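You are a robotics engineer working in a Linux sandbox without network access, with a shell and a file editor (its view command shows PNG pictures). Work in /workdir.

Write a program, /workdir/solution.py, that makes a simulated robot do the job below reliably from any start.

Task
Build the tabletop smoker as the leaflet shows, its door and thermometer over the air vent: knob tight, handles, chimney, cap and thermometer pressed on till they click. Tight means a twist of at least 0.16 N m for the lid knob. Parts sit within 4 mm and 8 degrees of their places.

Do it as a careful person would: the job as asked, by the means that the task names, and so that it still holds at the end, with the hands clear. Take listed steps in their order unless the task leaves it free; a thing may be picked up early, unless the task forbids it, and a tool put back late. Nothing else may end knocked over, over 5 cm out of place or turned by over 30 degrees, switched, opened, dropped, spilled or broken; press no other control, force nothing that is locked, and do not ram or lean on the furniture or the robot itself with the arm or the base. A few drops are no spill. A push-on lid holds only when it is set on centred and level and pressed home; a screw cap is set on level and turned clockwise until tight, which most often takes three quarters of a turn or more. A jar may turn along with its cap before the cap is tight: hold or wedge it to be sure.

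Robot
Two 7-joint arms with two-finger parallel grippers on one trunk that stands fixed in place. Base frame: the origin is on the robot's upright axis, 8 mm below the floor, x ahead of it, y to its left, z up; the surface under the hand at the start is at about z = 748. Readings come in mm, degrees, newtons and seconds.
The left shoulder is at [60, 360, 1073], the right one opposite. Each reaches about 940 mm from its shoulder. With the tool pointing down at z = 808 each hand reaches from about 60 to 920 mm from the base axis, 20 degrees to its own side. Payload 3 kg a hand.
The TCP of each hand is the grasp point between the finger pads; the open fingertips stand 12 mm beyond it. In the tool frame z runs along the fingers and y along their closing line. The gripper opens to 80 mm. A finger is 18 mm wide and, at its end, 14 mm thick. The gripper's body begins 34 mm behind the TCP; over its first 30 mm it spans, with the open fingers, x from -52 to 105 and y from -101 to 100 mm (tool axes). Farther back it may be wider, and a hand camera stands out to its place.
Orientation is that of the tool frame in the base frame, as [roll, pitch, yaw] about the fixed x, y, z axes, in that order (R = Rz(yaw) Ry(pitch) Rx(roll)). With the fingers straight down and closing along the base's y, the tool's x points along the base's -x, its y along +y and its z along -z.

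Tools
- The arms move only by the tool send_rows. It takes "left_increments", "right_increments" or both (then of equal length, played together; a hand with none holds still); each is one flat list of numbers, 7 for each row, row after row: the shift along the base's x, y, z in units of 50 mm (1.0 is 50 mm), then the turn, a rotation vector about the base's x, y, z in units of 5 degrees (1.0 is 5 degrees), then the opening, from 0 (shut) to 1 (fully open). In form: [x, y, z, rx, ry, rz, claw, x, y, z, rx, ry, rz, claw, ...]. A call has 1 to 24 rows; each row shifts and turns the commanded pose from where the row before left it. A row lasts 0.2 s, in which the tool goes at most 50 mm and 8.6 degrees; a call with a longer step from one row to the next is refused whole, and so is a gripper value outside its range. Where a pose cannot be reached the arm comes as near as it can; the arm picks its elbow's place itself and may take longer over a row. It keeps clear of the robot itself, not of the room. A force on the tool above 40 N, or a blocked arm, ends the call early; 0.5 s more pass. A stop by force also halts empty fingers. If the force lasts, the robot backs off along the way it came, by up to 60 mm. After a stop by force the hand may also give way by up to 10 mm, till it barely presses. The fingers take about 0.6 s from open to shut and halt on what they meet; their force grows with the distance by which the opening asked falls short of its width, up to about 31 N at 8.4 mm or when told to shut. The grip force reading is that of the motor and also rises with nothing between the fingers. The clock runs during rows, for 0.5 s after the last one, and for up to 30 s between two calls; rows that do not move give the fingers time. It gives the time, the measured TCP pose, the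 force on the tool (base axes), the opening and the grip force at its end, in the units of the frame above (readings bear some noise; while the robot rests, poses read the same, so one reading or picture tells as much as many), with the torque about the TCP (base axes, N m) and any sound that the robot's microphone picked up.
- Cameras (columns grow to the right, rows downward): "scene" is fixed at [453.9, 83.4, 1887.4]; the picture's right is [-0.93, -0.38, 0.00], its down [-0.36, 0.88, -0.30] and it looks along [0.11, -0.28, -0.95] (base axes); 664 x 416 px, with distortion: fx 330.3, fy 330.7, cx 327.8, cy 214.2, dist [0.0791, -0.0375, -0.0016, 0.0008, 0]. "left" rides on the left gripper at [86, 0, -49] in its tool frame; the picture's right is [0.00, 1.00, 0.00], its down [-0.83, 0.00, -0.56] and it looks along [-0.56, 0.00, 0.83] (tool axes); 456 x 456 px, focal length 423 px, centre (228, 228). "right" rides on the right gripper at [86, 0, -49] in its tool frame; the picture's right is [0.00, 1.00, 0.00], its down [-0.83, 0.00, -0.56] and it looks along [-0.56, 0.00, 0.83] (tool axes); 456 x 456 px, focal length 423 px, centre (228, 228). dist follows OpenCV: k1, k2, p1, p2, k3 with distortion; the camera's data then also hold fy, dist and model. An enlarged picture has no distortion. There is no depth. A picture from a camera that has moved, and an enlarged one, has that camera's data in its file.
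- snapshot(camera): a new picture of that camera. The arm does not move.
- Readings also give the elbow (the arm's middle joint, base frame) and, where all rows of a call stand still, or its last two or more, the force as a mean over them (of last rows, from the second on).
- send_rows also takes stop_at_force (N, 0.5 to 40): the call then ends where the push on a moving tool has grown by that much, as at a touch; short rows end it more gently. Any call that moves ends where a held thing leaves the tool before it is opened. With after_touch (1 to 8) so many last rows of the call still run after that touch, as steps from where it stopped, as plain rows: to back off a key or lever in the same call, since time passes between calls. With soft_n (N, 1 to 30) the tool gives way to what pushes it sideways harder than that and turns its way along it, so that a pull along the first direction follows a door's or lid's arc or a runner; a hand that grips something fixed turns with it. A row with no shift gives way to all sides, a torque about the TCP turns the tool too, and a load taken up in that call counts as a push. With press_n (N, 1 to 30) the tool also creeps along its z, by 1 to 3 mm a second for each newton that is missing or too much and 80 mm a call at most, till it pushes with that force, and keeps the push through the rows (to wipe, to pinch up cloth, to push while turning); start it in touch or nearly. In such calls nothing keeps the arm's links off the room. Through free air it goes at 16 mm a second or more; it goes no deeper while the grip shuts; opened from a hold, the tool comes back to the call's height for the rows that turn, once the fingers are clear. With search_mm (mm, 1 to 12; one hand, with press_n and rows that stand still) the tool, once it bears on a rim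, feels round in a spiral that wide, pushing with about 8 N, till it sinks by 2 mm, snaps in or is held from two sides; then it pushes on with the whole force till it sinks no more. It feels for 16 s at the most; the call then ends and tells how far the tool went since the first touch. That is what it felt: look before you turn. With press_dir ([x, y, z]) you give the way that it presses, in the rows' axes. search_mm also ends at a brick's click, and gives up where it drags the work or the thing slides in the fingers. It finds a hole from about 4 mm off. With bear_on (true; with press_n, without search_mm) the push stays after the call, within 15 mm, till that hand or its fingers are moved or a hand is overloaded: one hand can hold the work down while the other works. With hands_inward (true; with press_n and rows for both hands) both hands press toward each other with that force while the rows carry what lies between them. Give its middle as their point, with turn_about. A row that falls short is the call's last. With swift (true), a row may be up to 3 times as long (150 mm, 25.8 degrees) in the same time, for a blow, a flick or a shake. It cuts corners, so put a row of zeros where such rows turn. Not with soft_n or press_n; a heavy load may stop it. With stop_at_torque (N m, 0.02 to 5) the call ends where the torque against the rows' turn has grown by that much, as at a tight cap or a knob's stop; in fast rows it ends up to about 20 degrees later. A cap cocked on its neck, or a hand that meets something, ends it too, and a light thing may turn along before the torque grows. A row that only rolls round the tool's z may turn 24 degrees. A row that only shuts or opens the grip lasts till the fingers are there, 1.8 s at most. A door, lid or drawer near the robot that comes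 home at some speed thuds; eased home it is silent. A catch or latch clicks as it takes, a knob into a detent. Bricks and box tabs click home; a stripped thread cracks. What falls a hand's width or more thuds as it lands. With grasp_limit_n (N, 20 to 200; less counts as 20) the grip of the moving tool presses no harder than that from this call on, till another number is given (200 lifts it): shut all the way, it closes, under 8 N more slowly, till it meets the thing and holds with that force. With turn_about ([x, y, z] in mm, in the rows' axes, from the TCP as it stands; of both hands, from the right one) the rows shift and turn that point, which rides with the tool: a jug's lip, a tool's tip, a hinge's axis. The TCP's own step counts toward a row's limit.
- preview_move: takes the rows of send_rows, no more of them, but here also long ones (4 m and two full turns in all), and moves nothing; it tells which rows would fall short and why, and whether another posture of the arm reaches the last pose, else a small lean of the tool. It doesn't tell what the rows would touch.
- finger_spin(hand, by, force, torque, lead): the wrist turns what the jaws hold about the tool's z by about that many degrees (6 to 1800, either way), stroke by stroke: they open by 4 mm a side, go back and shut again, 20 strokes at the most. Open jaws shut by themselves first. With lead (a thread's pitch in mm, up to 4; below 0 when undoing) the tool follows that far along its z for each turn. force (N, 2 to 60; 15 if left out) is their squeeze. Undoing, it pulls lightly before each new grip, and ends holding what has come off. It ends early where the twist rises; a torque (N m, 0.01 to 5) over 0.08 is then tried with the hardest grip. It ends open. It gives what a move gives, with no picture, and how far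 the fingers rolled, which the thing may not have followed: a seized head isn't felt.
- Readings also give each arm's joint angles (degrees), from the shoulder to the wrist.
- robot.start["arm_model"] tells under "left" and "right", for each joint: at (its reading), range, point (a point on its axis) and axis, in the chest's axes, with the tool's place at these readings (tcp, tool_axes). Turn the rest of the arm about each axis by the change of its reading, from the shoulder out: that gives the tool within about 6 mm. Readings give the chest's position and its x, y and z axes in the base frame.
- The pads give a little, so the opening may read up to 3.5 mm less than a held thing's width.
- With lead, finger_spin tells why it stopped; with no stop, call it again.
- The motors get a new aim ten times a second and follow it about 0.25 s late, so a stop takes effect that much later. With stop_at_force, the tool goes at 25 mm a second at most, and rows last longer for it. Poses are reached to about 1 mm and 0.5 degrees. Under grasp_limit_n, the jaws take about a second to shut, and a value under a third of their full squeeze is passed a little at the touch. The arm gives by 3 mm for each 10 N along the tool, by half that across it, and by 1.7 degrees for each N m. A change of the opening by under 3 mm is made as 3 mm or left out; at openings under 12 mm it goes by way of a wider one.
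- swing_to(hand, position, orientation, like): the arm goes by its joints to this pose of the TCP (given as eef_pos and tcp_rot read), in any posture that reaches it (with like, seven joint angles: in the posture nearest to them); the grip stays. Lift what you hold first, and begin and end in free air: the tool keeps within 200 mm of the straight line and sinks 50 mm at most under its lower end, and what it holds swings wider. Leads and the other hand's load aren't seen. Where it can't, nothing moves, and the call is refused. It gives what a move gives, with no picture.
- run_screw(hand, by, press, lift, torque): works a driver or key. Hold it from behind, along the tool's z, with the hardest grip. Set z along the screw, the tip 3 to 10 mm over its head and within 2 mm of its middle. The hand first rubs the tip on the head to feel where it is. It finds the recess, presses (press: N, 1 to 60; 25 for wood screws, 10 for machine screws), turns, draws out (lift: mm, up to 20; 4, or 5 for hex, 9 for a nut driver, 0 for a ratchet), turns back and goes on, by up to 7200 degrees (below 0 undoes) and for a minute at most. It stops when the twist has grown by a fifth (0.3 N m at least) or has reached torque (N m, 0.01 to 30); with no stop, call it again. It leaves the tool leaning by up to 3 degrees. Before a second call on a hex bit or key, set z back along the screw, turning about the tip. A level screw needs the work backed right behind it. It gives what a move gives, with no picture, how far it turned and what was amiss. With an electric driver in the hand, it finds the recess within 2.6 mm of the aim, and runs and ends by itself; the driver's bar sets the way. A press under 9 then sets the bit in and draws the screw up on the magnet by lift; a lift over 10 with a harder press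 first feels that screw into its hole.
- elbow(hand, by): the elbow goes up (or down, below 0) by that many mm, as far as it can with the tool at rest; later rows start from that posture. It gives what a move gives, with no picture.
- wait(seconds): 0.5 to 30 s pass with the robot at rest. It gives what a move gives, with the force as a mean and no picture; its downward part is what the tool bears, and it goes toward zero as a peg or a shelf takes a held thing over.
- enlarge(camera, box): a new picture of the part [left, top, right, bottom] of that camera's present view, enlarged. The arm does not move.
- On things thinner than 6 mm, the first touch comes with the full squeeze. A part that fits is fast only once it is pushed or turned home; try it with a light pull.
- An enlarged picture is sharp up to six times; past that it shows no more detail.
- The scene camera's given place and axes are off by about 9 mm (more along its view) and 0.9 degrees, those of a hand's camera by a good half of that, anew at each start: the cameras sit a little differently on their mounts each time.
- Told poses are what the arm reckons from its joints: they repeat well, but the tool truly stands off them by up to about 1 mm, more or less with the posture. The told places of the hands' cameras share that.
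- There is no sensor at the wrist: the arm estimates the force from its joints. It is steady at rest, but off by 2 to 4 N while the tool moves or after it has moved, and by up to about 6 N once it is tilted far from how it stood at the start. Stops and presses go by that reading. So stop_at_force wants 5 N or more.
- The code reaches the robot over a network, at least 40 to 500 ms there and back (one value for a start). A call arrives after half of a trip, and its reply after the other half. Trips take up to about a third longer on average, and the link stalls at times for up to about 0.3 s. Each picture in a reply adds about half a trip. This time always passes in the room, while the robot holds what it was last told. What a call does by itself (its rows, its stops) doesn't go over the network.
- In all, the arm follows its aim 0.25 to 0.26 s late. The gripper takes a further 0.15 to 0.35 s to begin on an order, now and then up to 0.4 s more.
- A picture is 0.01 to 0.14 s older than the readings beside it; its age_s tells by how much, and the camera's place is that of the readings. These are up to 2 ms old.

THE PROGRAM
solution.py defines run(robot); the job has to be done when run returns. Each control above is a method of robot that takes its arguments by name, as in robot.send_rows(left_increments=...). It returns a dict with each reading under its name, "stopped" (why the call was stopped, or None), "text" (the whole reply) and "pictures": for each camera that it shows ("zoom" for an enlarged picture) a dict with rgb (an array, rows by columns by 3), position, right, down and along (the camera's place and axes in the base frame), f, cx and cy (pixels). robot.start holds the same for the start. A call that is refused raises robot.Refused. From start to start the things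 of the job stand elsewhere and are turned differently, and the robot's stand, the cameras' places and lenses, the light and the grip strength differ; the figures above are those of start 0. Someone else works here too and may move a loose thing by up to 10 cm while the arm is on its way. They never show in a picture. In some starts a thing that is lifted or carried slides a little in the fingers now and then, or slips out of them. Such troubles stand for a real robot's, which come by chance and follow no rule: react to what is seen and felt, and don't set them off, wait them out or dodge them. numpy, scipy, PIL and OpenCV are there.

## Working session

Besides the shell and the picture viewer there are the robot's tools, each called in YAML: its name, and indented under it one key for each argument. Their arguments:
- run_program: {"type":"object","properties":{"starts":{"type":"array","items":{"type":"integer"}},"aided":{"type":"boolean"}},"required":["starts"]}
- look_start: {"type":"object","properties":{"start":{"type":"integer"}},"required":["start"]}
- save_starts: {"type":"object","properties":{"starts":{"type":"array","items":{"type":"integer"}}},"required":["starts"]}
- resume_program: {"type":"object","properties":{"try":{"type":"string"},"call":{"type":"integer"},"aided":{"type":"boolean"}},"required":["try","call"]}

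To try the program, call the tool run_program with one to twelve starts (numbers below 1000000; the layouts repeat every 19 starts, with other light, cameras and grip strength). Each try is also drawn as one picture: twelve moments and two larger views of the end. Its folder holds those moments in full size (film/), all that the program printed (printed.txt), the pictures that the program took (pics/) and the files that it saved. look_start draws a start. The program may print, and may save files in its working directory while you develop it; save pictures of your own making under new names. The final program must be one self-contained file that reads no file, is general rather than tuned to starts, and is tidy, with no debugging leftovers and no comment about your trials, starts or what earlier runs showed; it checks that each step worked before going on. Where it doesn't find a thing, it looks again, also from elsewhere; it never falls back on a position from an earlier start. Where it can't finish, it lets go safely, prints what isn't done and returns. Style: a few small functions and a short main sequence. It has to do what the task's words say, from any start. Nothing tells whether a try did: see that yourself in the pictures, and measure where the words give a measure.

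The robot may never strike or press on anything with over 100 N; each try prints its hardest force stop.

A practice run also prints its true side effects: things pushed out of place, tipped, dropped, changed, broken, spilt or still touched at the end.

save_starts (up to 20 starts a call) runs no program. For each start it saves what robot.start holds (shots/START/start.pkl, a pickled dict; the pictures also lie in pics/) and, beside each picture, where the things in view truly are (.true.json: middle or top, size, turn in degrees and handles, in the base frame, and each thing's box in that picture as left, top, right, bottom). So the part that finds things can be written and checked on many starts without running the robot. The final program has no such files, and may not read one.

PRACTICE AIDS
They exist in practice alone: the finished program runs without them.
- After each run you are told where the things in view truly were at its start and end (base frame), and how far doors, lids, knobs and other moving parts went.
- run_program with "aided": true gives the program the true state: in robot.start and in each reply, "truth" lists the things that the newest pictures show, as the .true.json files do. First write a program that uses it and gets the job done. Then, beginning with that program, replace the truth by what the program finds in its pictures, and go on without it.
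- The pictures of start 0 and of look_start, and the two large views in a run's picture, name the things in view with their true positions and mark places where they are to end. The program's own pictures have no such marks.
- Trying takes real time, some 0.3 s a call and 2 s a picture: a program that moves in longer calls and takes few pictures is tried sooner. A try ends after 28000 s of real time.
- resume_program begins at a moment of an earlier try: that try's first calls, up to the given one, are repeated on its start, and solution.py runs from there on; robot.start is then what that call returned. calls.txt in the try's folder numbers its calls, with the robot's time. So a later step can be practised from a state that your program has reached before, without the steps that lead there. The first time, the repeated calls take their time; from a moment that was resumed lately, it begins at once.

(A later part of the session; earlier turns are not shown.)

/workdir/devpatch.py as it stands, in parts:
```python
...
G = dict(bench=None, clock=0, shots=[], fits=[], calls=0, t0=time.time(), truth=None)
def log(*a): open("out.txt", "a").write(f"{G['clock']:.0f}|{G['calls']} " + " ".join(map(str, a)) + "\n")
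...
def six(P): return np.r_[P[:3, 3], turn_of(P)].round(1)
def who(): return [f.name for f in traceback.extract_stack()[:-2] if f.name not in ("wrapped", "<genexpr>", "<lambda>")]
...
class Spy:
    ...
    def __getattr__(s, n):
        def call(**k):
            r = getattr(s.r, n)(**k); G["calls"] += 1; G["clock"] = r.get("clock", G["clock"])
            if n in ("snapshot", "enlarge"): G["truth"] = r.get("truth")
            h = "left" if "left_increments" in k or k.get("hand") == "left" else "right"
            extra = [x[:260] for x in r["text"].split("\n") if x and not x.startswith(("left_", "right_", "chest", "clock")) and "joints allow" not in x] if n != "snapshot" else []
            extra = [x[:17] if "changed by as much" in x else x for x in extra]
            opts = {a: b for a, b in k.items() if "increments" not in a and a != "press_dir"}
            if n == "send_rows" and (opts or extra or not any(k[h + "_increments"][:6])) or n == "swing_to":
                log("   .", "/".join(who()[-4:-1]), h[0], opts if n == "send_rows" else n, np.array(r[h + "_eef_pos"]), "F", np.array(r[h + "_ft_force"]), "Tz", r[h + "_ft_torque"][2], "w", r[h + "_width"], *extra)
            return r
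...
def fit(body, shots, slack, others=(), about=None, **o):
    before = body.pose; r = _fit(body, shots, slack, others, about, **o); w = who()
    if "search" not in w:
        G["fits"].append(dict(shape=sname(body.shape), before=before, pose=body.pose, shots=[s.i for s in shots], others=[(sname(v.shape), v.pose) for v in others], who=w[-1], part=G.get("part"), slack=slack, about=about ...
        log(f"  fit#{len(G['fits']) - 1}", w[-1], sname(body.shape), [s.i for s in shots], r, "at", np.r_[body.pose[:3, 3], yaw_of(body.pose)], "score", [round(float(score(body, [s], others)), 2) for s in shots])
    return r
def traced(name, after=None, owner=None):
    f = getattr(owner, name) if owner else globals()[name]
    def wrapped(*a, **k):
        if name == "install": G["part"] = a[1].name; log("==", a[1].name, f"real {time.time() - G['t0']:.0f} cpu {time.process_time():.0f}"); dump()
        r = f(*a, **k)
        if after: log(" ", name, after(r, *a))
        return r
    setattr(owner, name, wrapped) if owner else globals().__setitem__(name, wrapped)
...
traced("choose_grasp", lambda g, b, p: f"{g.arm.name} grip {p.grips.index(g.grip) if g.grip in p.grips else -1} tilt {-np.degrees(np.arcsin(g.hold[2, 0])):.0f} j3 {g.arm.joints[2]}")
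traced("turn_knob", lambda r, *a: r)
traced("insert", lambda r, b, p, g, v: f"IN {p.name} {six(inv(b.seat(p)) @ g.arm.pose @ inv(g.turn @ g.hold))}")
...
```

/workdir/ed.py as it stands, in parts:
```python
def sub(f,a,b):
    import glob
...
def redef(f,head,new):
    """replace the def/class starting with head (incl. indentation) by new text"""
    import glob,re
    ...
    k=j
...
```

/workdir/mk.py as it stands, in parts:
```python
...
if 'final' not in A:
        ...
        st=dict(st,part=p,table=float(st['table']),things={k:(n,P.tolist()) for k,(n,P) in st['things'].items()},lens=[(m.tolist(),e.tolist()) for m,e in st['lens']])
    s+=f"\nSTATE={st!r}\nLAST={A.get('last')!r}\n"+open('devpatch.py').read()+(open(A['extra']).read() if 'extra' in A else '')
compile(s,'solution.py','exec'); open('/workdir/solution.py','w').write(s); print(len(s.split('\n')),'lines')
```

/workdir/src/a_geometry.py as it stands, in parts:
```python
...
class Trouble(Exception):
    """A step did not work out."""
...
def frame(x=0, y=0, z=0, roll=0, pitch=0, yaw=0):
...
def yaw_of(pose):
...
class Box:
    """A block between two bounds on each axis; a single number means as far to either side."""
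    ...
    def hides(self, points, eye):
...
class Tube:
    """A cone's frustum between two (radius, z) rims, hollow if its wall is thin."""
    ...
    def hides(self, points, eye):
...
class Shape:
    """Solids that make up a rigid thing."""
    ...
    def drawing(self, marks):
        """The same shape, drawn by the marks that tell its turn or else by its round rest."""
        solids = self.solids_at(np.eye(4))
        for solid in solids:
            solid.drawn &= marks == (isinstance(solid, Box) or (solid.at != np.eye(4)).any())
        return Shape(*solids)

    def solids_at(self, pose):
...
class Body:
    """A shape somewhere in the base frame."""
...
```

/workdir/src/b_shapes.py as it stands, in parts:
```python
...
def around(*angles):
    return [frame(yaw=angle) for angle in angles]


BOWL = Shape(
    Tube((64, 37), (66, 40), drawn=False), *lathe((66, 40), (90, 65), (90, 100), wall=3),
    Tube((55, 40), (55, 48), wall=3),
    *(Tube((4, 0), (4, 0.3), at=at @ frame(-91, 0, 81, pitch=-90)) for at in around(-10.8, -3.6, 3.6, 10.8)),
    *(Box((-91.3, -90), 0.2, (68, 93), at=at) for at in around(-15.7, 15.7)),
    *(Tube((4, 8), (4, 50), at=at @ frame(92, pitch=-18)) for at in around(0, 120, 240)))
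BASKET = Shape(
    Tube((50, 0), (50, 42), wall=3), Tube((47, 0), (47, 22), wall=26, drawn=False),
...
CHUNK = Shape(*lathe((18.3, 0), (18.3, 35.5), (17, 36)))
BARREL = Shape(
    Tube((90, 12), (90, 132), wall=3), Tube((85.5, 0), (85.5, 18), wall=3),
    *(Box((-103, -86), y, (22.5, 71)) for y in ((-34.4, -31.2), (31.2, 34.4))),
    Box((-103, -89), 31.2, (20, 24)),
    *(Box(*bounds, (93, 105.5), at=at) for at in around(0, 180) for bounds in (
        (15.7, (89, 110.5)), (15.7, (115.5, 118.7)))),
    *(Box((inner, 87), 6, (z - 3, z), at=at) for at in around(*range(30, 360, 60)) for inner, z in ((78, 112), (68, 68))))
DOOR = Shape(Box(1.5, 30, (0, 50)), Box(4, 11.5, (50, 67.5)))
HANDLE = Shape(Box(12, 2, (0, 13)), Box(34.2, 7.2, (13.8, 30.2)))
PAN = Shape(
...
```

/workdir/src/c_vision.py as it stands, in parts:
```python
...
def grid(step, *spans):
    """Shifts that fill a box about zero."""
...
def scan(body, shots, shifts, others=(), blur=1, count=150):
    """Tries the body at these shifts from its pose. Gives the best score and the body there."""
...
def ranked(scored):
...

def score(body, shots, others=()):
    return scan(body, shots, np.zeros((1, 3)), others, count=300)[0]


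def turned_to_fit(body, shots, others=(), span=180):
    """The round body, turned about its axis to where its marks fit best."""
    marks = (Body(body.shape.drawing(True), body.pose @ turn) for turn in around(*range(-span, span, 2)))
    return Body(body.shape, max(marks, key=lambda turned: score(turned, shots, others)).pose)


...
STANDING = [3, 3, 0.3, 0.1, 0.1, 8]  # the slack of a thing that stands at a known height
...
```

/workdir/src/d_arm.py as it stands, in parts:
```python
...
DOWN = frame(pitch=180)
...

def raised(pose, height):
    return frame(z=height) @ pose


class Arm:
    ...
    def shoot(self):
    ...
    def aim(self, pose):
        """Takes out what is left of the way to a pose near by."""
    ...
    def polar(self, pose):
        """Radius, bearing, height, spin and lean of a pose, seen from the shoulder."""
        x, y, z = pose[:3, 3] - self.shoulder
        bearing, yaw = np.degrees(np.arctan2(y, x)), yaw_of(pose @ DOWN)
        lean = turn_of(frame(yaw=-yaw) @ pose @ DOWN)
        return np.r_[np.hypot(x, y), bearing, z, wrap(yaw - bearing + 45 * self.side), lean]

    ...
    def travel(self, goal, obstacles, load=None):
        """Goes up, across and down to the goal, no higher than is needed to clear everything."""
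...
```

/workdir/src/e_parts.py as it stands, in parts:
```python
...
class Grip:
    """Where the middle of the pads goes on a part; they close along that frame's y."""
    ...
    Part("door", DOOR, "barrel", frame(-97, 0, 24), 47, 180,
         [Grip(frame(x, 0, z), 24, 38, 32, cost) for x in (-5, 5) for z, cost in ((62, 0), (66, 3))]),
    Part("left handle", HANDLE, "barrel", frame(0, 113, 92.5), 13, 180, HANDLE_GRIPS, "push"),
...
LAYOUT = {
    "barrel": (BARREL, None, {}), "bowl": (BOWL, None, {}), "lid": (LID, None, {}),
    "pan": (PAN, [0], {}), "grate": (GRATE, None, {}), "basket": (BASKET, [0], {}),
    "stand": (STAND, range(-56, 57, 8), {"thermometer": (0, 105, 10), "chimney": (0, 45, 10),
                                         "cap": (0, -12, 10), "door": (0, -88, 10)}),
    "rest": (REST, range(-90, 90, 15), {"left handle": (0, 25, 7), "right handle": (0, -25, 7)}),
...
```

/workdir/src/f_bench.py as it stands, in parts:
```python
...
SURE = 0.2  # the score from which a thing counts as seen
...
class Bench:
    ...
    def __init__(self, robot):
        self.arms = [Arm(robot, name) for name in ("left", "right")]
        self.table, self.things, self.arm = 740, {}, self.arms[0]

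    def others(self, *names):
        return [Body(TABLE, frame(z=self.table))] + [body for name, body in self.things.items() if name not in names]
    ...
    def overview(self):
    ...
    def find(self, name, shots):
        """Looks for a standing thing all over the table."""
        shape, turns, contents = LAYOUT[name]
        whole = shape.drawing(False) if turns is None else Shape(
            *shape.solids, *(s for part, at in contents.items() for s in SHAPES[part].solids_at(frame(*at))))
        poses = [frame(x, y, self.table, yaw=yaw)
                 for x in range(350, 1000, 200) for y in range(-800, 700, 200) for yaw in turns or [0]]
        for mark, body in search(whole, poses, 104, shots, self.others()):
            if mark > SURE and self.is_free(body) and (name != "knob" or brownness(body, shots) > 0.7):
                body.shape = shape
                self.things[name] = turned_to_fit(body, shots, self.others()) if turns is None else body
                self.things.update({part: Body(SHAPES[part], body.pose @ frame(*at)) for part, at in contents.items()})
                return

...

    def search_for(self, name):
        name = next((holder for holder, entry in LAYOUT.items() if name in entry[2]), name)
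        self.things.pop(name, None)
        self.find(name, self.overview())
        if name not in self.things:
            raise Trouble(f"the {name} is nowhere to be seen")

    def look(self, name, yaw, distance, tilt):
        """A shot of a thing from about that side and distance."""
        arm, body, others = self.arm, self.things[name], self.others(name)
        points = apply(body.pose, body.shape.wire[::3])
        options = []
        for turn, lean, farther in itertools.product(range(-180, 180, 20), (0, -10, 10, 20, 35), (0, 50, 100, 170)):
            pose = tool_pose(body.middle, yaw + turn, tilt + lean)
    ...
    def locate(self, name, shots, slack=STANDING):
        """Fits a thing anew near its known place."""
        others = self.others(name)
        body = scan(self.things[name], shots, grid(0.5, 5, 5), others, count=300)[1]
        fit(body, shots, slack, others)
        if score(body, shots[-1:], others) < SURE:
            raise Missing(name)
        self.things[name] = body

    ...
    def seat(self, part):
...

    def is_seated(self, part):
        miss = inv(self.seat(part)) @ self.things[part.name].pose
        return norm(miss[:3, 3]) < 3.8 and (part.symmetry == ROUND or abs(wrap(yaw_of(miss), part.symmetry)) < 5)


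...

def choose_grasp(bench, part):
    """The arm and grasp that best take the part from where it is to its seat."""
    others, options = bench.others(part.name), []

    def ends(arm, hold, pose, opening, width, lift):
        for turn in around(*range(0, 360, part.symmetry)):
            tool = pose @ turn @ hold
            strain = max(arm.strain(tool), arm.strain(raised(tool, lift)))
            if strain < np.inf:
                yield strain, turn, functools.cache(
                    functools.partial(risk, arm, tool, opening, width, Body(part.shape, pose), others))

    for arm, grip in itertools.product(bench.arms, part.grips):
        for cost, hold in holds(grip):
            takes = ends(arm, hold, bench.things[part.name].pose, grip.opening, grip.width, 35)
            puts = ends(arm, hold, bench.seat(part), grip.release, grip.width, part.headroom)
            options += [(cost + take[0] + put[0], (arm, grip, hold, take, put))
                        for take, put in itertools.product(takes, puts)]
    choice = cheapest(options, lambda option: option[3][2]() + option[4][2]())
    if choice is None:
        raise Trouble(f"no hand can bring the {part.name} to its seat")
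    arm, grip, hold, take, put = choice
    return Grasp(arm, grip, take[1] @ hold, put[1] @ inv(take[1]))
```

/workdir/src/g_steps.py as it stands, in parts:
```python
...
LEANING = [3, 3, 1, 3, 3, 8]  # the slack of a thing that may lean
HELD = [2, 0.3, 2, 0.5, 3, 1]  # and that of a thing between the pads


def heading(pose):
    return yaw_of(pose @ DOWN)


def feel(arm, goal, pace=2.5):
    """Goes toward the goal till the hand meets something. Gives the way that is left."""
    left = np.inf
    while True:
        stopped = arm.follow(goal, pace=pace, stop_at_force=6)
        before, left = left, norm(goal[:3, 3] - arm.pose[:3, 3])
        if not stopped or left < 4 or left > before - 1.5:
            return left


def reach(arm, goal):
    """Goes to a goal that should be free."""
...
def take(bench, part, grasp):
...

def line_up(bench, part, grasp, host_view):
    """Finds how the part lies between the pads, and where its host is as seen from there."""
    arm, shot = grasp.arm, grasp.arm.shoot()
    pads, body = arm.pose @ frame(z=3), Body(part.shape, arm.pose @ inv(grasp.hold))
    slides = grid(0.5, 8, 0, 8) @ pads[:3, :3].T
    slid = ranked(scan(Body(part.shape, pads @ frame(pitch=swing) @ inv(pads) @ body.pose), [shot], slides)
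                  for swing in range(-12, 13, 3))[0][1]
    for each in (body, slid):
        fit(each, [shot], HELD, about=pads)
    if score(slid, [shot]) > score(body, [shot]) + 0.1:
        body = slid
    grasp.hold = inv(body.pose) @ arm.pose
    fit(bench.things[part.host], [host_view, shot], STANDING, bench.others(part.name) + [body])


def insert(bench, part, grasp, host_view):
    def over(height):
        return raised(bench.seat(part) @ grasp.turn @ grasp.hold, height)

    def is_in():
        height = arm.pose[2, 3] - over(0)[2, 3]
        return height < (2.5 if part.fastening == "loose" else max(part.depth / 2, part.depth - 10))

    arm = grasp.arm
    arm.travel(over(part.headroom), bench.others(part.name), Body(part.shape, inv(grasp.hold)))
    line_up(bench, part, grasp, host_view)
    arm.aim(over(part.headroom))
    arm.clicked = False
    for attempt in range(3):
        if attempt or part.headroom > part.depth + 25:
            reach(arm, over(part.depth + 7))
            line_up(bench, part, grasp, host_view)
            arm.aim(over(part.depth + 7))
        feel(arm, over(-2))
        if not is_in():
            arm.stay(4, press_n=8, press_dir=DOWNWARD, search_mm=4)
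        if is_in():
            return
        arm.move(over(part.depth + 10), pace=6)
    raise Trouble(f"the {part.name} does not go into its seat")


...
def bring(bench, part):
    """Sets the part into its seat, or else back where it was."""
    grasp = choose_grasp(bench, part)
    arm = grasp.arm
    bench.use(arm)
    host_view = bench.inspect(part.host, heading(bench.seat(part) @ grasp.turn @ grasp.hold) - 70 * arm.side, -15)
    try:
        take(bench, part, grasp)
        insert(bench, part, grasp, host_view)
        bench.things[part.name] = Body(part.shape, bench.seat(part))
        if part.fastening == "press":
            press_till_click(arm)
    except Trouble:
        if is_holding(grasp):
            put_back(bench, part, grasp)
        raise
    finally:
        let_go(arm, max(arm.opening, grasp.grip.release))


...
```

View /workdir/pics/a.png

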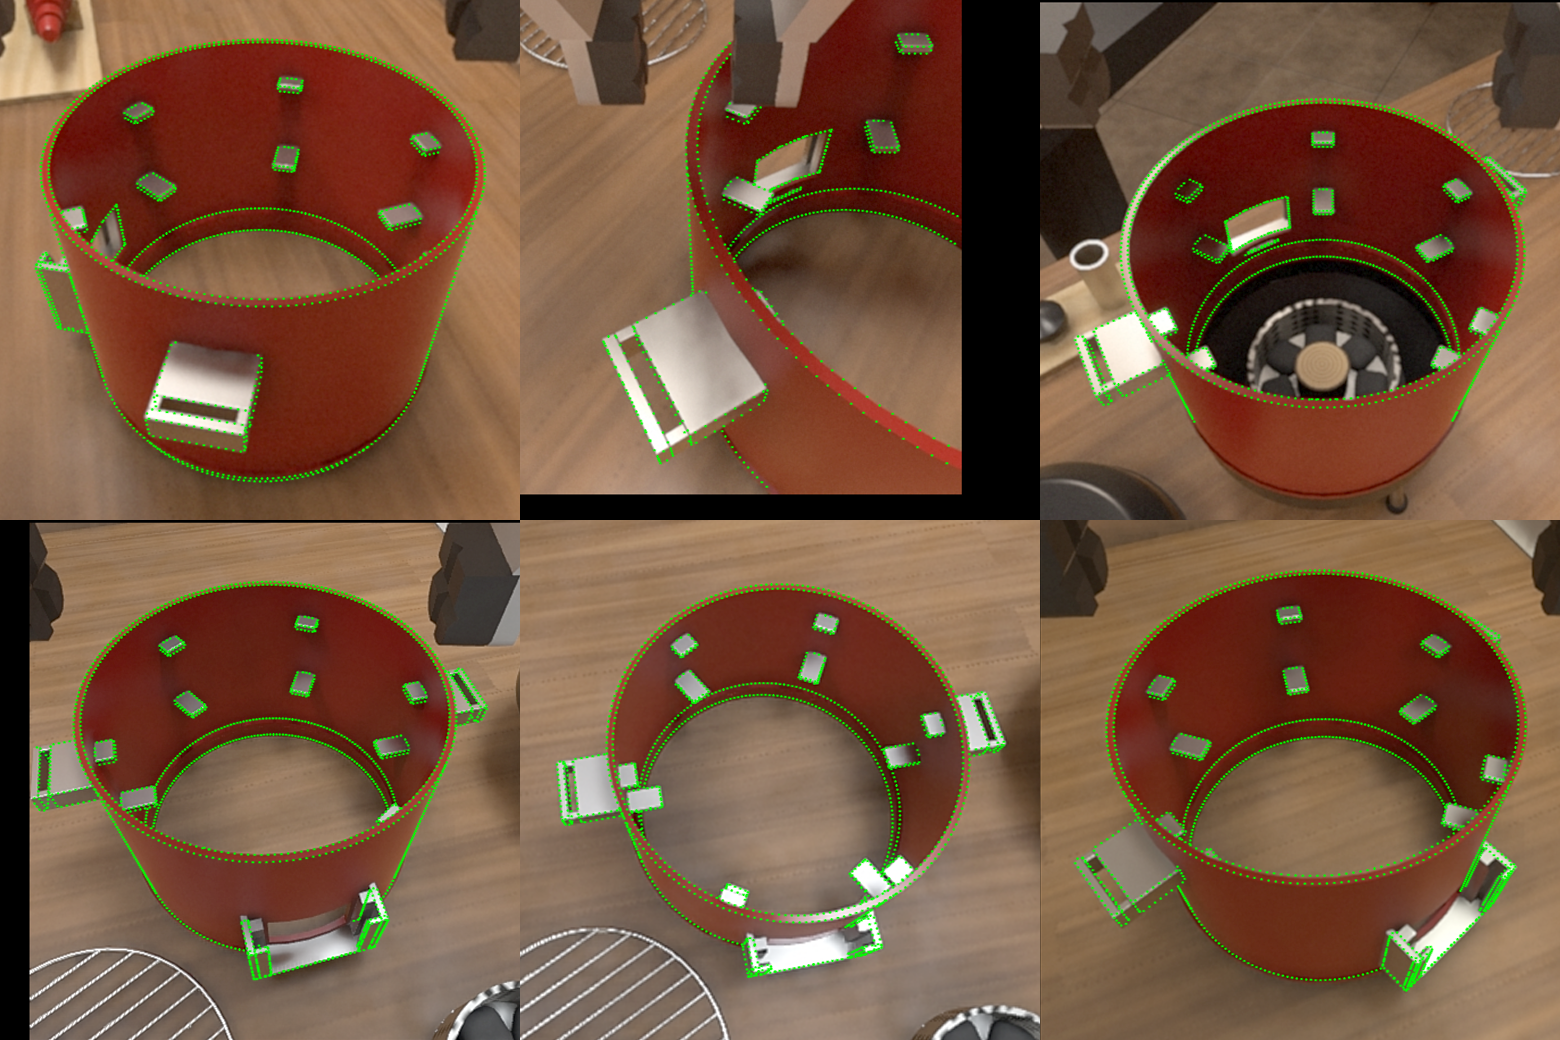

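```bash
cd /workdir && python3 - <<'E'
from ed import *
redef('b','BARREL = ','''
BARREL = Shape(
    Tube((90, 12), (90, 132), wall=3), Tube((85.5, 0), (85.5, 18), wall=3), *front_patch(86.6, 14.6, 33.5, 63.5),
    *(Box(x, sorted((side * y, side * 34.4)), (22.4, 70.3)) for side in (1, -1)
      for x, y in (((-102.6, -86), 31.2), ((-102.6, -100.6), 25))),
    Box((-102.6, -86), 34.4, (22.4, 24)),
    *(Box(15.9, y, (94.5, 105.8), at=at) for at in around(0, 180) for y in ((89, 110.5), (115.6, 119))),
    *(Box((inner, 87), 6, (z - 3, z), at=at) for at in around(*range(30, 360, 60)) for inner, z in ((78, 112), (68, 67))))
''')
sub('b','''    return [frame(yaw=angle) for angle in angles]
''','''    return [frame(yaw=angle) for angle in angles]


def front_patch(radius, angle, low, high):
    """The outline of a plate or window that reaches so far to either side of a round wall's front."""
    skin = (-radius - 0.1, -radius)
    return ([Box(skin, 0.1, (low, high), at=at) for at in around(-angle, angle)]
            + [Box(skin, radius * np.radians(angle) / 3, (z, z + 0.1), at=at)
               for at in around(-angle / 1.5, 0, angle / 1.5) for z in (low, high)])
''')
sub('b',"*(Box((-91.3, -90), 0.2, (68, 93), at=at) for at in around(-15.7, 15.7)),","*front_patch(91, 15.7, 68, 93),")
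sub('b',"DOOR = Shape(Box(1.5, 30, (0, 50)), Box(4, 11.5, (50, 67.5)))","DOOR = Shape(Box(1.5, 29.6, (0, 50)), Box(4, 11.5, (50, 67.5)))")
sub('c',"key=lambda turned: score(turned, shots, others)).pose)","key=lambda turned: score(turned, shots, others, count=10 ** 6)).pose)")
redef('c','def score','''
def score(body, shots, others=(), count=300):
    return scan(body, shots, np.zeros((1, 3)), others, count=count)[0]
''')
sub('c',"def turned_to_fit(body, shots, others=(), span=180):","def turned_to_fit(body, shots, others):")
sub('c',"range(-span, span, 2)","range(0, 360, 2)")
sub('f',"if score(body, shots[-1:], others) < SURE:","if score(body, shots[-1:], others) < SURE / 2:")
redef('f','def search_for','''
    def search_for(self, name):
        name = next((holder for holder, riders in self.riders.items() if name in riders), name)
        if name in self.things:
            shots = [self.look(name, heading(self.arm.pose) + 100, 380, -10) for _ in range(3)]
            for gone in (name, *self.riders[name]):
                del self.things[gone]
            self.find(name, shots)
        if name not in self.things:
            self.find(name, self.overview())
        if name not in self.things:
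            raise Trouble(f"the {name} is nowhere to be seen")
''')
sub('f',"shape, turns, contents = LAYOUT[name]","(shape, turns, _), contents = LAYOUT[name], self.riders[name]")
sub('f',"SHAPES[part].solids_at(frame(*at))","SHAPES[part].solids_at(at)")
sub('f',"body.pose @ frame(*at))","body.pose @ at)")
sub('f','''self.arms[0]
''','''self.arms[0]
        self.riders = {name: {part: frame(*at) for part, at in entry[2].items()} for name, entry in LAYOUT.items()}
''')
sub('f','''    def is_seated(''','''    def set_in(self, part):
        self.things[part.name] = Body(part.shape, self.seat(part))
        for riders in self.riders.values():
            riders.pop(part.name, None)
        self.riders["bowl"][part.name] = inv(self.things["bowl"].pose) @ self.seat(part)

    def is_seated(''')
sub('g',"bench.things[part.name] = Body(part.shape, bench.seat(part))","bench.set_in(part)")
sub('a',"(solid.at != np.eye(4)).any())","norm(solid.at[:2, 2:] * [100, 1]) > 5)")
redef('g','def heading','')
sub('d','''def raised(''','''def heading(tool):
    return yaw_of(tool @ DOWN)


def raised(''')
sub('d',"np.arctan2(y, x)), yaw_of(pose @ DOWN)","np.arctan2(y, x)), heading(pose)")
sub('e',"[Grip(frame(x, 0, z), 24, 38, 32, cost) for x in (-5, 5) for z, cost in ((62, 0), (66, 3))]","[Grip(frame(-5, 0, z), 24, 38, 32, cost) for z, cost in ((62, 0), (66, 3))]")
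sub('f','''            options += [(cost + take[0] + put[0], (arm, grip, hold, take, put))
''','''            puts = [(strain + 12 * is_blind(bench, part, turn @ hold @ arm.lens.mount), turn, narrow)
                    for strain, turn, narrow in puts]
            options += [(cost + take[0] + put[0], (arm, grip, hold, take, put))
''')
sub('f','''def choose_grasp''','''def is_blind(bench, part, camera):
    """Whether the host hides the part's foot, at the mouth of its seat, from a camera in the part's frame."""
    pose = raised(bench.seat(part), part.depth + 5)
    return bench.things[part.host].hides(pose[None, :3, 3], (pose @ camera)[:3, 3])[0]


def choose_grasp''')
sub('g',"HELD = [2, 0.3, 2, 0.5, 3, 1]  # and that of a thing between the pads","HELD = [2, 0.3, 0.05, 0.7, 3, 0.7]  # of one between the pads, with z along the camera's sight\nSLID = [2, 0.3, 2, 1, 3, 1]")
redef('g','def line_up','''
def line_up(bench, part, grasp, host_view):
    """Finds how the part lies between the pads, and where its host is as seen from there."""
    arm, shot, others = grasp.arm, grasp.arm.shoot(), bench.others(part.name)
    pads, kept = arm.pose @ frame(z=3, pitch=-50), Body(part.shape, arm.pose @ inv(grasp.hold))
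    swung = [Body(part.shape, pads @ frame(pitch=swing) @ inv(pads) @ kept.pose) for swing in range(-12, 13, 3)]
    slid = ranked(scan(body, [shot], grid(0.5, 8, 0, 8) @ pads[:3, :3].T, others) for body in swung)[0][1]
    trued = replace(kept)
    fit(trued, [shot], HELD, others, about=pads)
    fit(slid, [shot], SLID, others, about=pads)
    body = ranked((score(body, [shot], others) + bonus, body) for body, bonus in ((kept, 0.1), (trued, 0.08), (slid, 0)))[0][1]
    grasp.hold = inv(body.pose) @ arm.pose
    fit(bench.things[part.host], [host_view, shot], STANDING, others + [body])
''')
redef('g','def insert','''
def insert(bench, part, grasp, host_view):
    def over(height, nudge=np.eye(4)):
        return nudge @ raised(bench.seat(part) @ grasp.turn @ grasp.hold, height)

    arm = grasp.arm
    arm.travel(over(part.headroom), bench.others(part.name), Body(part.shape, inv(grasp.hold)))
    line_up(bench, part, grasp, host_view)
    arm.aim(over(part.headroom))
    arm.clicked = False
    for nudge in NUDGES:
        reach(arm, over(part.depth + 8))
        line_up(bench, part, grasp, host_view)
        reach(arm, over(part.depth + 4, nudge))
        feel(arm, over(-2, nudge))
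        height = arm.pose[2, 3] - over(0)[2, 3]
        if height < (3 if part.fastening == "loose" else max(part.depth / 2, part.depth - 10)):
            return
    raise Trouble(f"the {part.name} does not go into its seat")
''')
sub('g','''

def feel(''','''NUDGES = [np.eye(4)] + [at @ frame(radius) @ inv(at) for radius in (1.3, 2.6) for at in around(0, 120, 240, 60, 180, 300)]


def feel(''')
sub('devpatch.py','traced("turn_knob"','''traced("feel", lambda r, a, g, *k: f"{who()[-1]} off {(a.pose - g)[:3, 3]}")
traced("line_up", lambda r, b, p, g, v: f"HOLD {p.name} {six(G['hold'] @ inv(g.hold))}")
traced("take", lambda r, b, p, g: G.__setitem__("hold", g.hold) or f"w {g.arm.width}")
traced("turn_knob"''')
sub('devpatch.py','''extra = [x[:17] if "changed by as much" in x else x for x in extra]''','''extra = [x[:17] if "changed by as much" in x else x for x in extra]
            if any("heard" in x or "stops so far" in x or len(x) > 17 and "stopped" in x for x in extra): log("EVENT", "/".join(who()[-4:-1]), *extra)''')
E
python3 mk.py
```

```text
1288 lines
```

run_program:
  starts: [0,1,2,3,4,8]
  aided: true

```text
start 0: the program ran to its end; ended at 1530 s after 836 calls; force stops 1, the hardest at 48 N; side effects: none; picture: runs/018_start0/film.png
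truly, at the start (base frame, mm): fire bowl middle [650.0, -298.0, 798.0], turned -119.0 degrees; charcoal basket middle [643.0, -78.0, 769.0], turned -129.0 degrees; hickory chunk middle [516.0, -114.0, 766.0], turned -111.0 degrees; smoker barrel middle [901.0, -166.0, 814.0], turned -144.0 degrees; fire door middle [372.0, -399.0, 792.0], turned -119.0 degrees; water pan middle [337.0, -559.0, 780.0], turned -125.0 degrees; cooking grate middle [705.0, 111.0, 761.0], turned -109.0 degrees; smoker lid middle [553.0, -492.0, 783.0], turned -100.0 degrees; side handle middle [552.0, -691.0, 771.0], turned -99.0 degrees; side handle middle [544.0, -741.0, 771.0], turned -99.0 degrees; chimney middle [437.0, -284.0, 788.0], turned -119.0 degrees; chimney cap middle [410.0, -334.0, 772.0], turned -119.0 degrees; lid thermometer middle [467.0, -231.0, 784.0], turned -119.0 degrees; parts stand middle [415.0, -323.0, 771.0], turned -119.0 degrees
truly, at the end (base frame, mm): fire bowl middle [654.0, -297.0, 798.0], turned -120.0 degrees; charcoal basket middle [652.0, -296.0, 809.0], turned -142.0 degrees; smoker barrel middle [647.0, -293.0, 902.0], turned -121.0 degrees; fire door middle [569.0, -246.0, 894.0], turned -121.0 degrees; water pan middle [653.0, -296.0, 907.0], turned -76.0 degrees; smoker lid middle [652.0, -296.0, 995.0], turned -159.0 degrees; side handle middle [710.0, -199.0, 945.0], turned -121.0 degrees; side handle middle [594.0, -393.0, 945.0], turned -121.0 degrees; lid knob middle [652.0, -296.0, 1033.0], turned 140.0 degrees; chimney middle [437.0, -284.0, 788.0], turned -119.0 degrees; chimney cap middle [409.0, -334.0, 772.0], turned -119.0 degrees; lid thermometer middle [467.0, -231.0, 784.0], turned -119.0 degrees

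start 1: the program ran to its end; ended at 1511 s after 864 calls; force stops 0; side effects: none; picture: runs/018_start1/film.png
truly, at the start (base frame, mm): fire bowl middle [725.0, 56.0, 797.0], turned -79.0 degrees; charcoal basket middle [524.0, 192.0, 768.0], turned -79.0 degrees; hickory chunk middle [523.0, 85.0, 765.0], turned -79.0 degrees; smoker barrel middle [689.0, 309.0, 813.0], turned -79.0 degrees; fire door middle [574.0, -198.0, 791.0], turned -79.0 degrees; water pan middle [648.0, -340.0, 779.0], turned -79.0 degrees; cooking grate middle [534.0, 417.0, 760.0], turned -55.0 degrees; smoker lid middle [783.0, -162.0, 782.0], turned -79.0 degrees; side handle middle [896.0, -315.0, 770.0], turned -104.0 degrees; side handle middle [884.0, -364.0, 770.0], turned -104.0 degrees; lid knob middle [831.0, -423.0, 764.0], turned 33.0 degrees; chimney middle [552.0, -68.0, 787.0], turned -79.0 degrees; chimney cap middle [562.0, -124.0, 771.0], turned -79.0 degrees; lid thermometer middle [541.0, -8.0, 783.0], turned -79.0 degrees; parts stand middle [560.0, -112.0, 770.0], turned -79.0 degrees
truly, at the end (base frame, mm): fire bowl middle [726.0, 56.0, 797.0], turned -80.0 degrees; smoker barrel middle [718.0, 56.0, 901.0], turned -84.0 degrees; fire door middle [627.0, 47.0, 893.0], turned -84.0 degrees; water pan middle [723.0, 56.0, 906.0], turned -85.0 degrees; cooking grate middle [723.0, 56.0, 960.0], turned -85.0 degrees; smoker lid middle [724.0, 58.0, 994.0], turned -68.0 degrees; side handle middle [712.0, 169.0, 944.0], turned -84.0 degrees; side handle middle [735.0, -56.0, 944.0], turned -85.0 degrees; lid knob middle [724.0, 58.0, 1033.0], turned 70.0 degrees; chimney middle [552.0, -68.0, 787.0], turned -79.0 degrees;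 chimney cap middle [562.0, -124.0, 771.0], turned -79.0 degrees; lid thermometer middle [541.0, -8.0, 783.0], turned -79.0 degrees

start 2: the program ran to its end; ended at 718 s after 355 calls; force stops 0; side effects: none; picture: runs/018_start2/film.png
truly, at the start (base frame, mm): fire bowl middle [739.0, 35.0, 795.0], turned -62.0 degrees; charcoal basket middle [519.0, 130.0, 766.0], turned -83.0 degrees; hickory chunk middle [487.0, -3.0, 763.0], turned -160.0 degrees; smoker barrel middle [679.0, 260.0, 811.0], turned -78.0 degrees; fire door middle [577.0, -250.0, 789.0], turned -78.0 degrees; water pan middle [661.0, -397.0, 777.0], turned -77.0 degrees; cooking grate middle [497.0, 354.0, 758.0], turned -68.0 degrees; smoker lid middle [792.0, -196.0, 780.0], turned -53.0 degrees; side handle middle [898.0, -354.0, 768.0], turned -106.0 degrees; side handle middle [885.0, -402.0, 768.0], turned -106.0 degrees; lid knob middle [949.0, -452.0, 762.0], turned 66.0 degrees; chimney middle [551.0, -120.0, 785.0], turned -78.0 degrees; chimney cap middle [563.0, -176.0, 769.0], turned -78.0 degrees; lid thermometer middle [539.0, -61.0, 781.0], turned -78.0 degrees; parts stand middle [560.0, -164.0, 768.0], turned -78.0 degrees; hopper middle [434.0, 550.0, 782.0], turned -78.0 degrees
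truly, at the end (base frame, mm): fire bowl middle [739.0, 35.0, 795.0], turned -62.0 degrees; charcoal basket middle [736.0, 35.0, 806.0], turned -68.0 degrees; hickory chunk middle [737.0, 35.0, 806.0], turned -148.0 degrees; smoker barrel middle [732.0, 30.0, 899.0], turned -63.0 degrees; fire door middle [652.0, -12.0, 891.0], turned -63.0 degrees; water pan middle [661.0, -397.0, 777.0], turned -77.0 degrees; cooking grate middle [497.0, 354.0, 758.0], turned -68.0 degrees; smoker lid middle [792.0, -196.0, 780.0], turned -53.0 degrees; side handle middle [685.0, 133.0, 942.0], turned -62.0 degrees; side handle middle [869.0, -287.0, 753.0], turned -61.0 degrees; lid knob middle [949.0, -452.0, 762.0], turned 66.0 degrees; chimney middle [551.0, -120.0, 785.0], turned -78.0 degrees; chimney cap middle [563.0, -176.0, 769.0], turned -78.0 degrees; lid thermometer middle [539.0, -61.0, 781.0], turned -78.0 degrees; hopper middle [434.0, 550.0, 782.0], turned -78.0 degrees; cone screen middle [555.0, 681.0, 796.0], turned 75.0 degrees

start 3: the program ran to its end; ended at 1873 s after 934 calls; force stops 0; side effects: none; picture: runs/018_start3/film.png
truly, at the start (base frame, mm): fire bowl middle [735.0, 59.0, 786.0], turned -70.0 degrees; charcoal basket middle [540.0, 161.0, 757.0], turned -62.0 degrees; hickory chunk middle [523.0, 15.0, 754.0], turned -78.0 degrees; smoker barrel middle [729.0, 331.0, 802.0], turned -50.0 degrees; fire door middle [636.0, -242.0, 780.0], turned -70.0 degrees; water pan middle [735.0, -442.0, 768.0], turned -51.0 degrees; cooking grate middle [467.0, 372.0, 749.0], turned -60.0 degrees; smoker lid middle [808.0, -158.0, 771.0], turned -59.0 degrees; side handle middle [904.0, -326.0, 758.0], turned -55.0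 degrees; side handle middle [933.0, -367.0, 758.0], turned -55.0 degrees; lid knob middle [680.0, -319.0, 753.0], turned -39.0 degrees; chimney middle [593.0, -117.0, 776.0], turned -70.0 degrees; chimney cap middle [612.0, -171.0, 760.0], turned -70.0 degrees; lid thermometer middle [573.0, -60.0, 772.0], turned -70.0 degrees; parts stand middle [608.0, -159.0, 759.0], turned -70.0 degrees; hopper middle [379.0, 558.0, 773.0], turned -70.0 degrees
truly, at the end (base frame, mm): fire bowl middle [737.0, 58.0, 786.0], turned -71.0 degrees; smoker barrel middle [728.0, 57.0, 890.0], turned -72.0 degrees; fire door middle [641.0, 28.0, 882.0], turned -72.0 degrees; water pan middle [734.0, 59.0, 895.0], turned -60.0 degrees; cooking grate middle [734.0, 59.0, 949.0], turned -72.0 degrees; smoker lid middle [735.0, 60.0, 983.0], turned -58.0 degrees; side handle middle [698.0, 166.0, 933.0], turned -73.0 degrees; side handle middle [769.0, -48.0, 933.0], turned -71.0 degrees; lid knob middle [735.0, 60.0, 1021.0], turned -7.0 degrees; chimney middle [592.0, -117.0, 776.0], turned -71.0 degrees; chimney cap middle [611.0, -171.0, 760.0], turned -71.0 degrees; lid thermometer middle [573.0, -60.0, 772.0], turned -71.0 degrees; hopper middle [379.0, 558.0, 773.0], turned -70.0 degrees; skin spout middle [522.0, 591.0, 786.0], turned 98.0 degrees; cone screen middle [482.0, 704.0, 787.0], turned 83.0 degrees

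start 4: the program ran to its end; ended at 209 s after 95 calls; force stops 0; side effects: none; picture: runs/018_start4/film.png
truly, at the start (base frame, mm): fire bowl middle [753.0, 32.0, 782.0], turned -81.0 degrees; charcoal basket middle [554.0, 167.0, 754.0], turned -86.0 degrees; hickory chunk middle [517.0, 25.0, 751.0], turned 19.0 degrees; smoker barrel middle [724.0, 286.0, 799.0], turned -81.0 degrees; fire door middle [597.0, -219.0, 777.0], turned -81.0 degrees; water pan middle [764.0, -495.0, 765.0], turned 131.0 degrees; cooking grate middle [545.0, 388.0, 746.0], turned -71.0 degrees; smoker lid middle [806.0, -187.0, 768.0], turned -81.0 degrees; side handle middle [870.0, -324.0, 755.0], turned -68.0 degrees; side handle middle [889.0, -370.0, 755.0], turned -68.0 degrees; chimney middle [577.0, -88.0, 773.0], turned -81.0 degrees; chimney cap middle [586.0, -144.0, 757.0], turned -81.0 degrees; lid thermometer middle [568.0, -28.0, 769.0], turned -81.0 degrees; parts stand middle [584.0, -132.0, 756.0], turned -81.0 degrees; skin spout middle [639.0, 594.0, 783.0], turned 88.0 degrees; hopper middle [493.0, 587.0, 770.0], turned -81.0 degrees
truly, at the end (base frame, mm): fire bowl middle [753.0, 32.0, 782.0], turned -81.0 degrees; charcoal basket middle [554.0, 167.0, 754.0], turned -86.0 degrees; hickory chunk middle [517.0, 25.0, 751.0], turned 19.0 degrees; smoker barrel middle [724.0, 286.0, 799.0], turned -81.0 degrees; fire door middle [597.0, -219.0, 777.0], turned -81.0 degrees; water pan middle [764.0, -495.0, 765.0], turned 131.0 degrees; cooking grate middle [545.0, 388.0, 746.0], turned -71.0 degrees; smoker lid middle [806.0, -187.0, 768.0], turned -81.0 degrees; side handle middle [870.0, -324.0, 755.0], turned -68.0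 degrees; side handle middle [889.0, -370.0, 755.0], turned -68.0 degrees; chimney middle [577.0, -88.0, 773.0], turned -81.0 degrees; chimney cap middle [586.0, -144.0, 757.0], turned -81.0 degrees; lid thermometer middle [568.0, -28.0, 769.0], turned -81.0 degrees; hopper middle [493.0, 587.0, 770.0], turned -81.0 degrees

start 8: the program ran to its end; ended at 250 s after 95 calls; force stops 0; side effects: none; picture: runs/018_start8/film.png
truly, at the start (base frame, mm): fire bowl middle [704.0, -257.0, 795.0], turned -111.0 degrees; charcoal basket middle [624.0, -52.0, 766.0], turned -133.0 degrees; hickory chunk middle [508.0, -137.0, 763.0], turned 173.0 degrees; smoker barrel middle [923.0, -143.0, 811.0], turned -116.0 degrees; fire door middle [409.0, -390.0, 789.0], turned -126.0 degrees; water pan middle [360.0, -656.0, 777.0], turned -172.0 degrees; cooking grate middle [723.0, 152.0, 758.0], turned -103.0 degrees; smoker lid middle [600.0, -465.0, 780.0], turned -106.0 degrees; side handle middle [617.0, -668.0, 768.0], turned -139.0 degrees; side handle middle [579.0, -701.0, 768.0], turned -139.0 degrees; lid knob middle [435.0, -503.0, 762.0], turned -164.0 degrees; chimney middle [488.0, -283.0, 785.0], turned -126.0 degrees; chimney cap middle [454.0, -330.0, 769.0], turned -126.0 degrees; lid thermometer middle [524.0, -235.0, 781.0], turned -126.0 degrees; parts stand middle [461.0, -320.0, 768.0], turned -126.0 degrees
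truly, at the end (base frame, mm): smoker barrel middle [923.0, -143.0, 811.0], turned -116.0 degrees; fire door middle [409.0, -390.0, 789.0], turned -126.0 degrees; water pan middle [360.0, -656.0, 777.0], turned -172.0 degrees; cooking grate middle [723.0, 152.0, 758.0], turned -103.0 degrees; smoker lid middle [600.0, -465.0, 780.0], turned -106.0 degrees; side handle middle [617.0, -668.0, 768.0], turned -139.0 degrees; side handle middle [579.0, -701.0, 768.0], turned -139.0 degrees; lid knob middle [435.0, -503.0, 762.0], turned -164.0 degrees
```

```bash
cd /workdir && cat > rep.sh <<'E'
#!/bin/bash
# rep.sh RUN : brief report
for d in runs/$1*; do echo "## ${d#runs/} $(grep -o 'END.*' $d/out.txt) probes: $(awk '/== /{if(n>1)printf "%s=%d ",p,n; p=$3$4; sub("real","",p); n=0} /feel insert/{n++} END{if(n>1)printf "%s=%d",p,n}' $d/out.txt)"
grep -E "PRINT|CRASH|Error|EVENT" $d/out.txt | grep -v -E "heard: snap$|torque against|twist" | sed 's/stops so far.*//; s/Not done.*//' | grep -v -E "EVENT [^ ]* (stopped in row [0-9]+ *)?$" | cut -c1-${2:-200} | head -${3:-12}; done
E
chmod +x rep.sh; ./rep.sh 018
```

```text
## 018_start0 END real 2822 cpu 231 probes: 
247|131 PRINT barrel: the barrel is not where it was expected
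1113|568 PRINT knob: the knob does not get tight
1251|659 PRINT knob: the knob does not get tight
1382|749 PRINT knob: the knob does not get tight
1522|834 PRINT knob: the knob does not get tight
1522|834 PRINT Stopped: the knob could not be fitted. 
## 018_start1 END real 2754 cpu 215 probes: 
1052|541 EVENT install/tighten/turn_knob stopped in row 14 (left hand): the torque grew by the amount asked; the commanded pose is now the measured one
1065|549 EVENT install/tighten/turn_knob stopped in row 8 (left hand): the torque grew by the amount asked; the commanded pose is now the measured one
1079|558 EVENT install/tighten/turn_knob stopped in row 12 (left hand): the torque grew by the amount asked; the commanded pose is now the measured one
1092|567 EVENT install/tighten/turn_knob stopped in row 4 (left hand): the torque grew by the amount asked; the commanded pose is now the measured one
1103|576 EVENT install/tighten/turn_knob stopped in row 4 (left hand): the torque grew by the amount asked; the commanded pose is now the measured one
1109|580 PRINT knob: the knob does not get tight
1121|589 EVENT install/tighten/turn_knob stopped in row 5 (left hand): the torque grew by the amount asked; the commanded pose is now the measured one
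1134|598 EVENT install/tighten/turn_knob stopped in row 7 (left hand): the torque grew by the amount asked; the commanded pose is now the measured one
1146|607 EVENT install/tighten/turn_knob stopped in row 4 (left hand): the torque grew by the amount asked; the commanded pose is now the measured one
1158|616 EVENT install/tighten/turn_knob stopped in row 3 (left hand): the torque grew by the amount asked; the commanded pose is now the measured one
1170|625 EVENT install/tighten/turn_knob stopped in row 5 (left hand): the torque grew by the amount asked; the commanded pose is now the measured one
1181|634 EVENT install/tighten/turn_knob stopped in row 3 (left hand): the torque grew by the amount asked; the commanded pose is now the measured one
## 018_start2 END real 1141 cpu 222 probes: 
159|61 EVENT take/move/follow stopped in row 5 (left hand): the held thing left the tool; the commanded pose is now the measured one
162|63 PRINT basket: the left hand was stopped: stopped in row 5 (left hand): the held thing left the tool; the commanded pose is now the measured one
316|152 PRINT barrel: the barrel is not where it was expected
618|304 EVENT travel/move/follow stopped in row 5 (right hand): the held thing left the tool; the commanded pose is now the measured one
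622|306 PRINT right handle: the right hand was stopped: stopped in row 5 (right hand): the held thing left the tool; the commanded pose is now the measured one
639|313 PRINT right handle: the right handle is not where it was expected
669|329 PRINT right handle: the right handle is not where it was expected
700|345 PRINT right handle: the right handle is not where it was expected
710|354 PRINT Stopped: the right handle could not be fitted. 
## 018_start3 END real 3510 cpu 215 probes: lefthandle=8 
1326|625 EVENT install/tighten/turn_knob stopped in row 12 (left hand): the torque grew by the amount asked; the commanded pose is now the measured one
1341|634 EVENT install/tighten/turn_knob stopped in row 4 (left hand): the torque grew by the amount asked; the commanded pose is now the measured one
1358|643 EVENT install/tighten/turn_knob stopped in row 8 (left hand): the torque grew by the amount asked; the commanded pose is now the measured one
1374|651 EVENT install/tighten/turn_knob stopped in row 8 (left hand): the torque grew by the amount asked; the commanded pose is now the measured one
1390|660 EVENT install/tighten/turn_knob stopped in row 8 (left hand): the torque grew by the amount asked; the commanded pose is now the measured one
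1397|664 PRINT knob: the knob does not get tight
1415|675 EVENT install/tighten/turn_knob stopped in row 6 (left hand): the torque grew by the amount asked; the commanded pose is now the measured one
1431|684 EVENT install/tighten/turn_knob stopped in row 10 (left hand): the torque grew by the amount asked; the commanded pose is now the measured one
1446|693 EVENT install/tighten/turn_knob stopped in row 3 (left hand): the torque grew by the amount asked; the commanded pose is now the measured one
1461|702 EVENT install/tighten/turn_knob stopped in row 7 (left hand): the torque grew by the amount asked; the commanded pose is now the measured one
1475|709 EVENT install/tighten/turn_knob stopped in row 14 (left hand): the torque grew by the amount asked; the commanded pose is now the measured one
1490|718 EVENT install/tighten/turn_knob stopped in row 4 (left hand): the torque grew by the amount asked; the commanded pose is now the measured one
## 018_start4 END real 625 cpu 166 probes: 
194|92 PRINT Stopped: the knob is nowhere to be seen. 
## 018_start8 END real 629 cpu 172 probes: 
213|92 PRINT Stopped: the rest is nowhere to be seen. 
```

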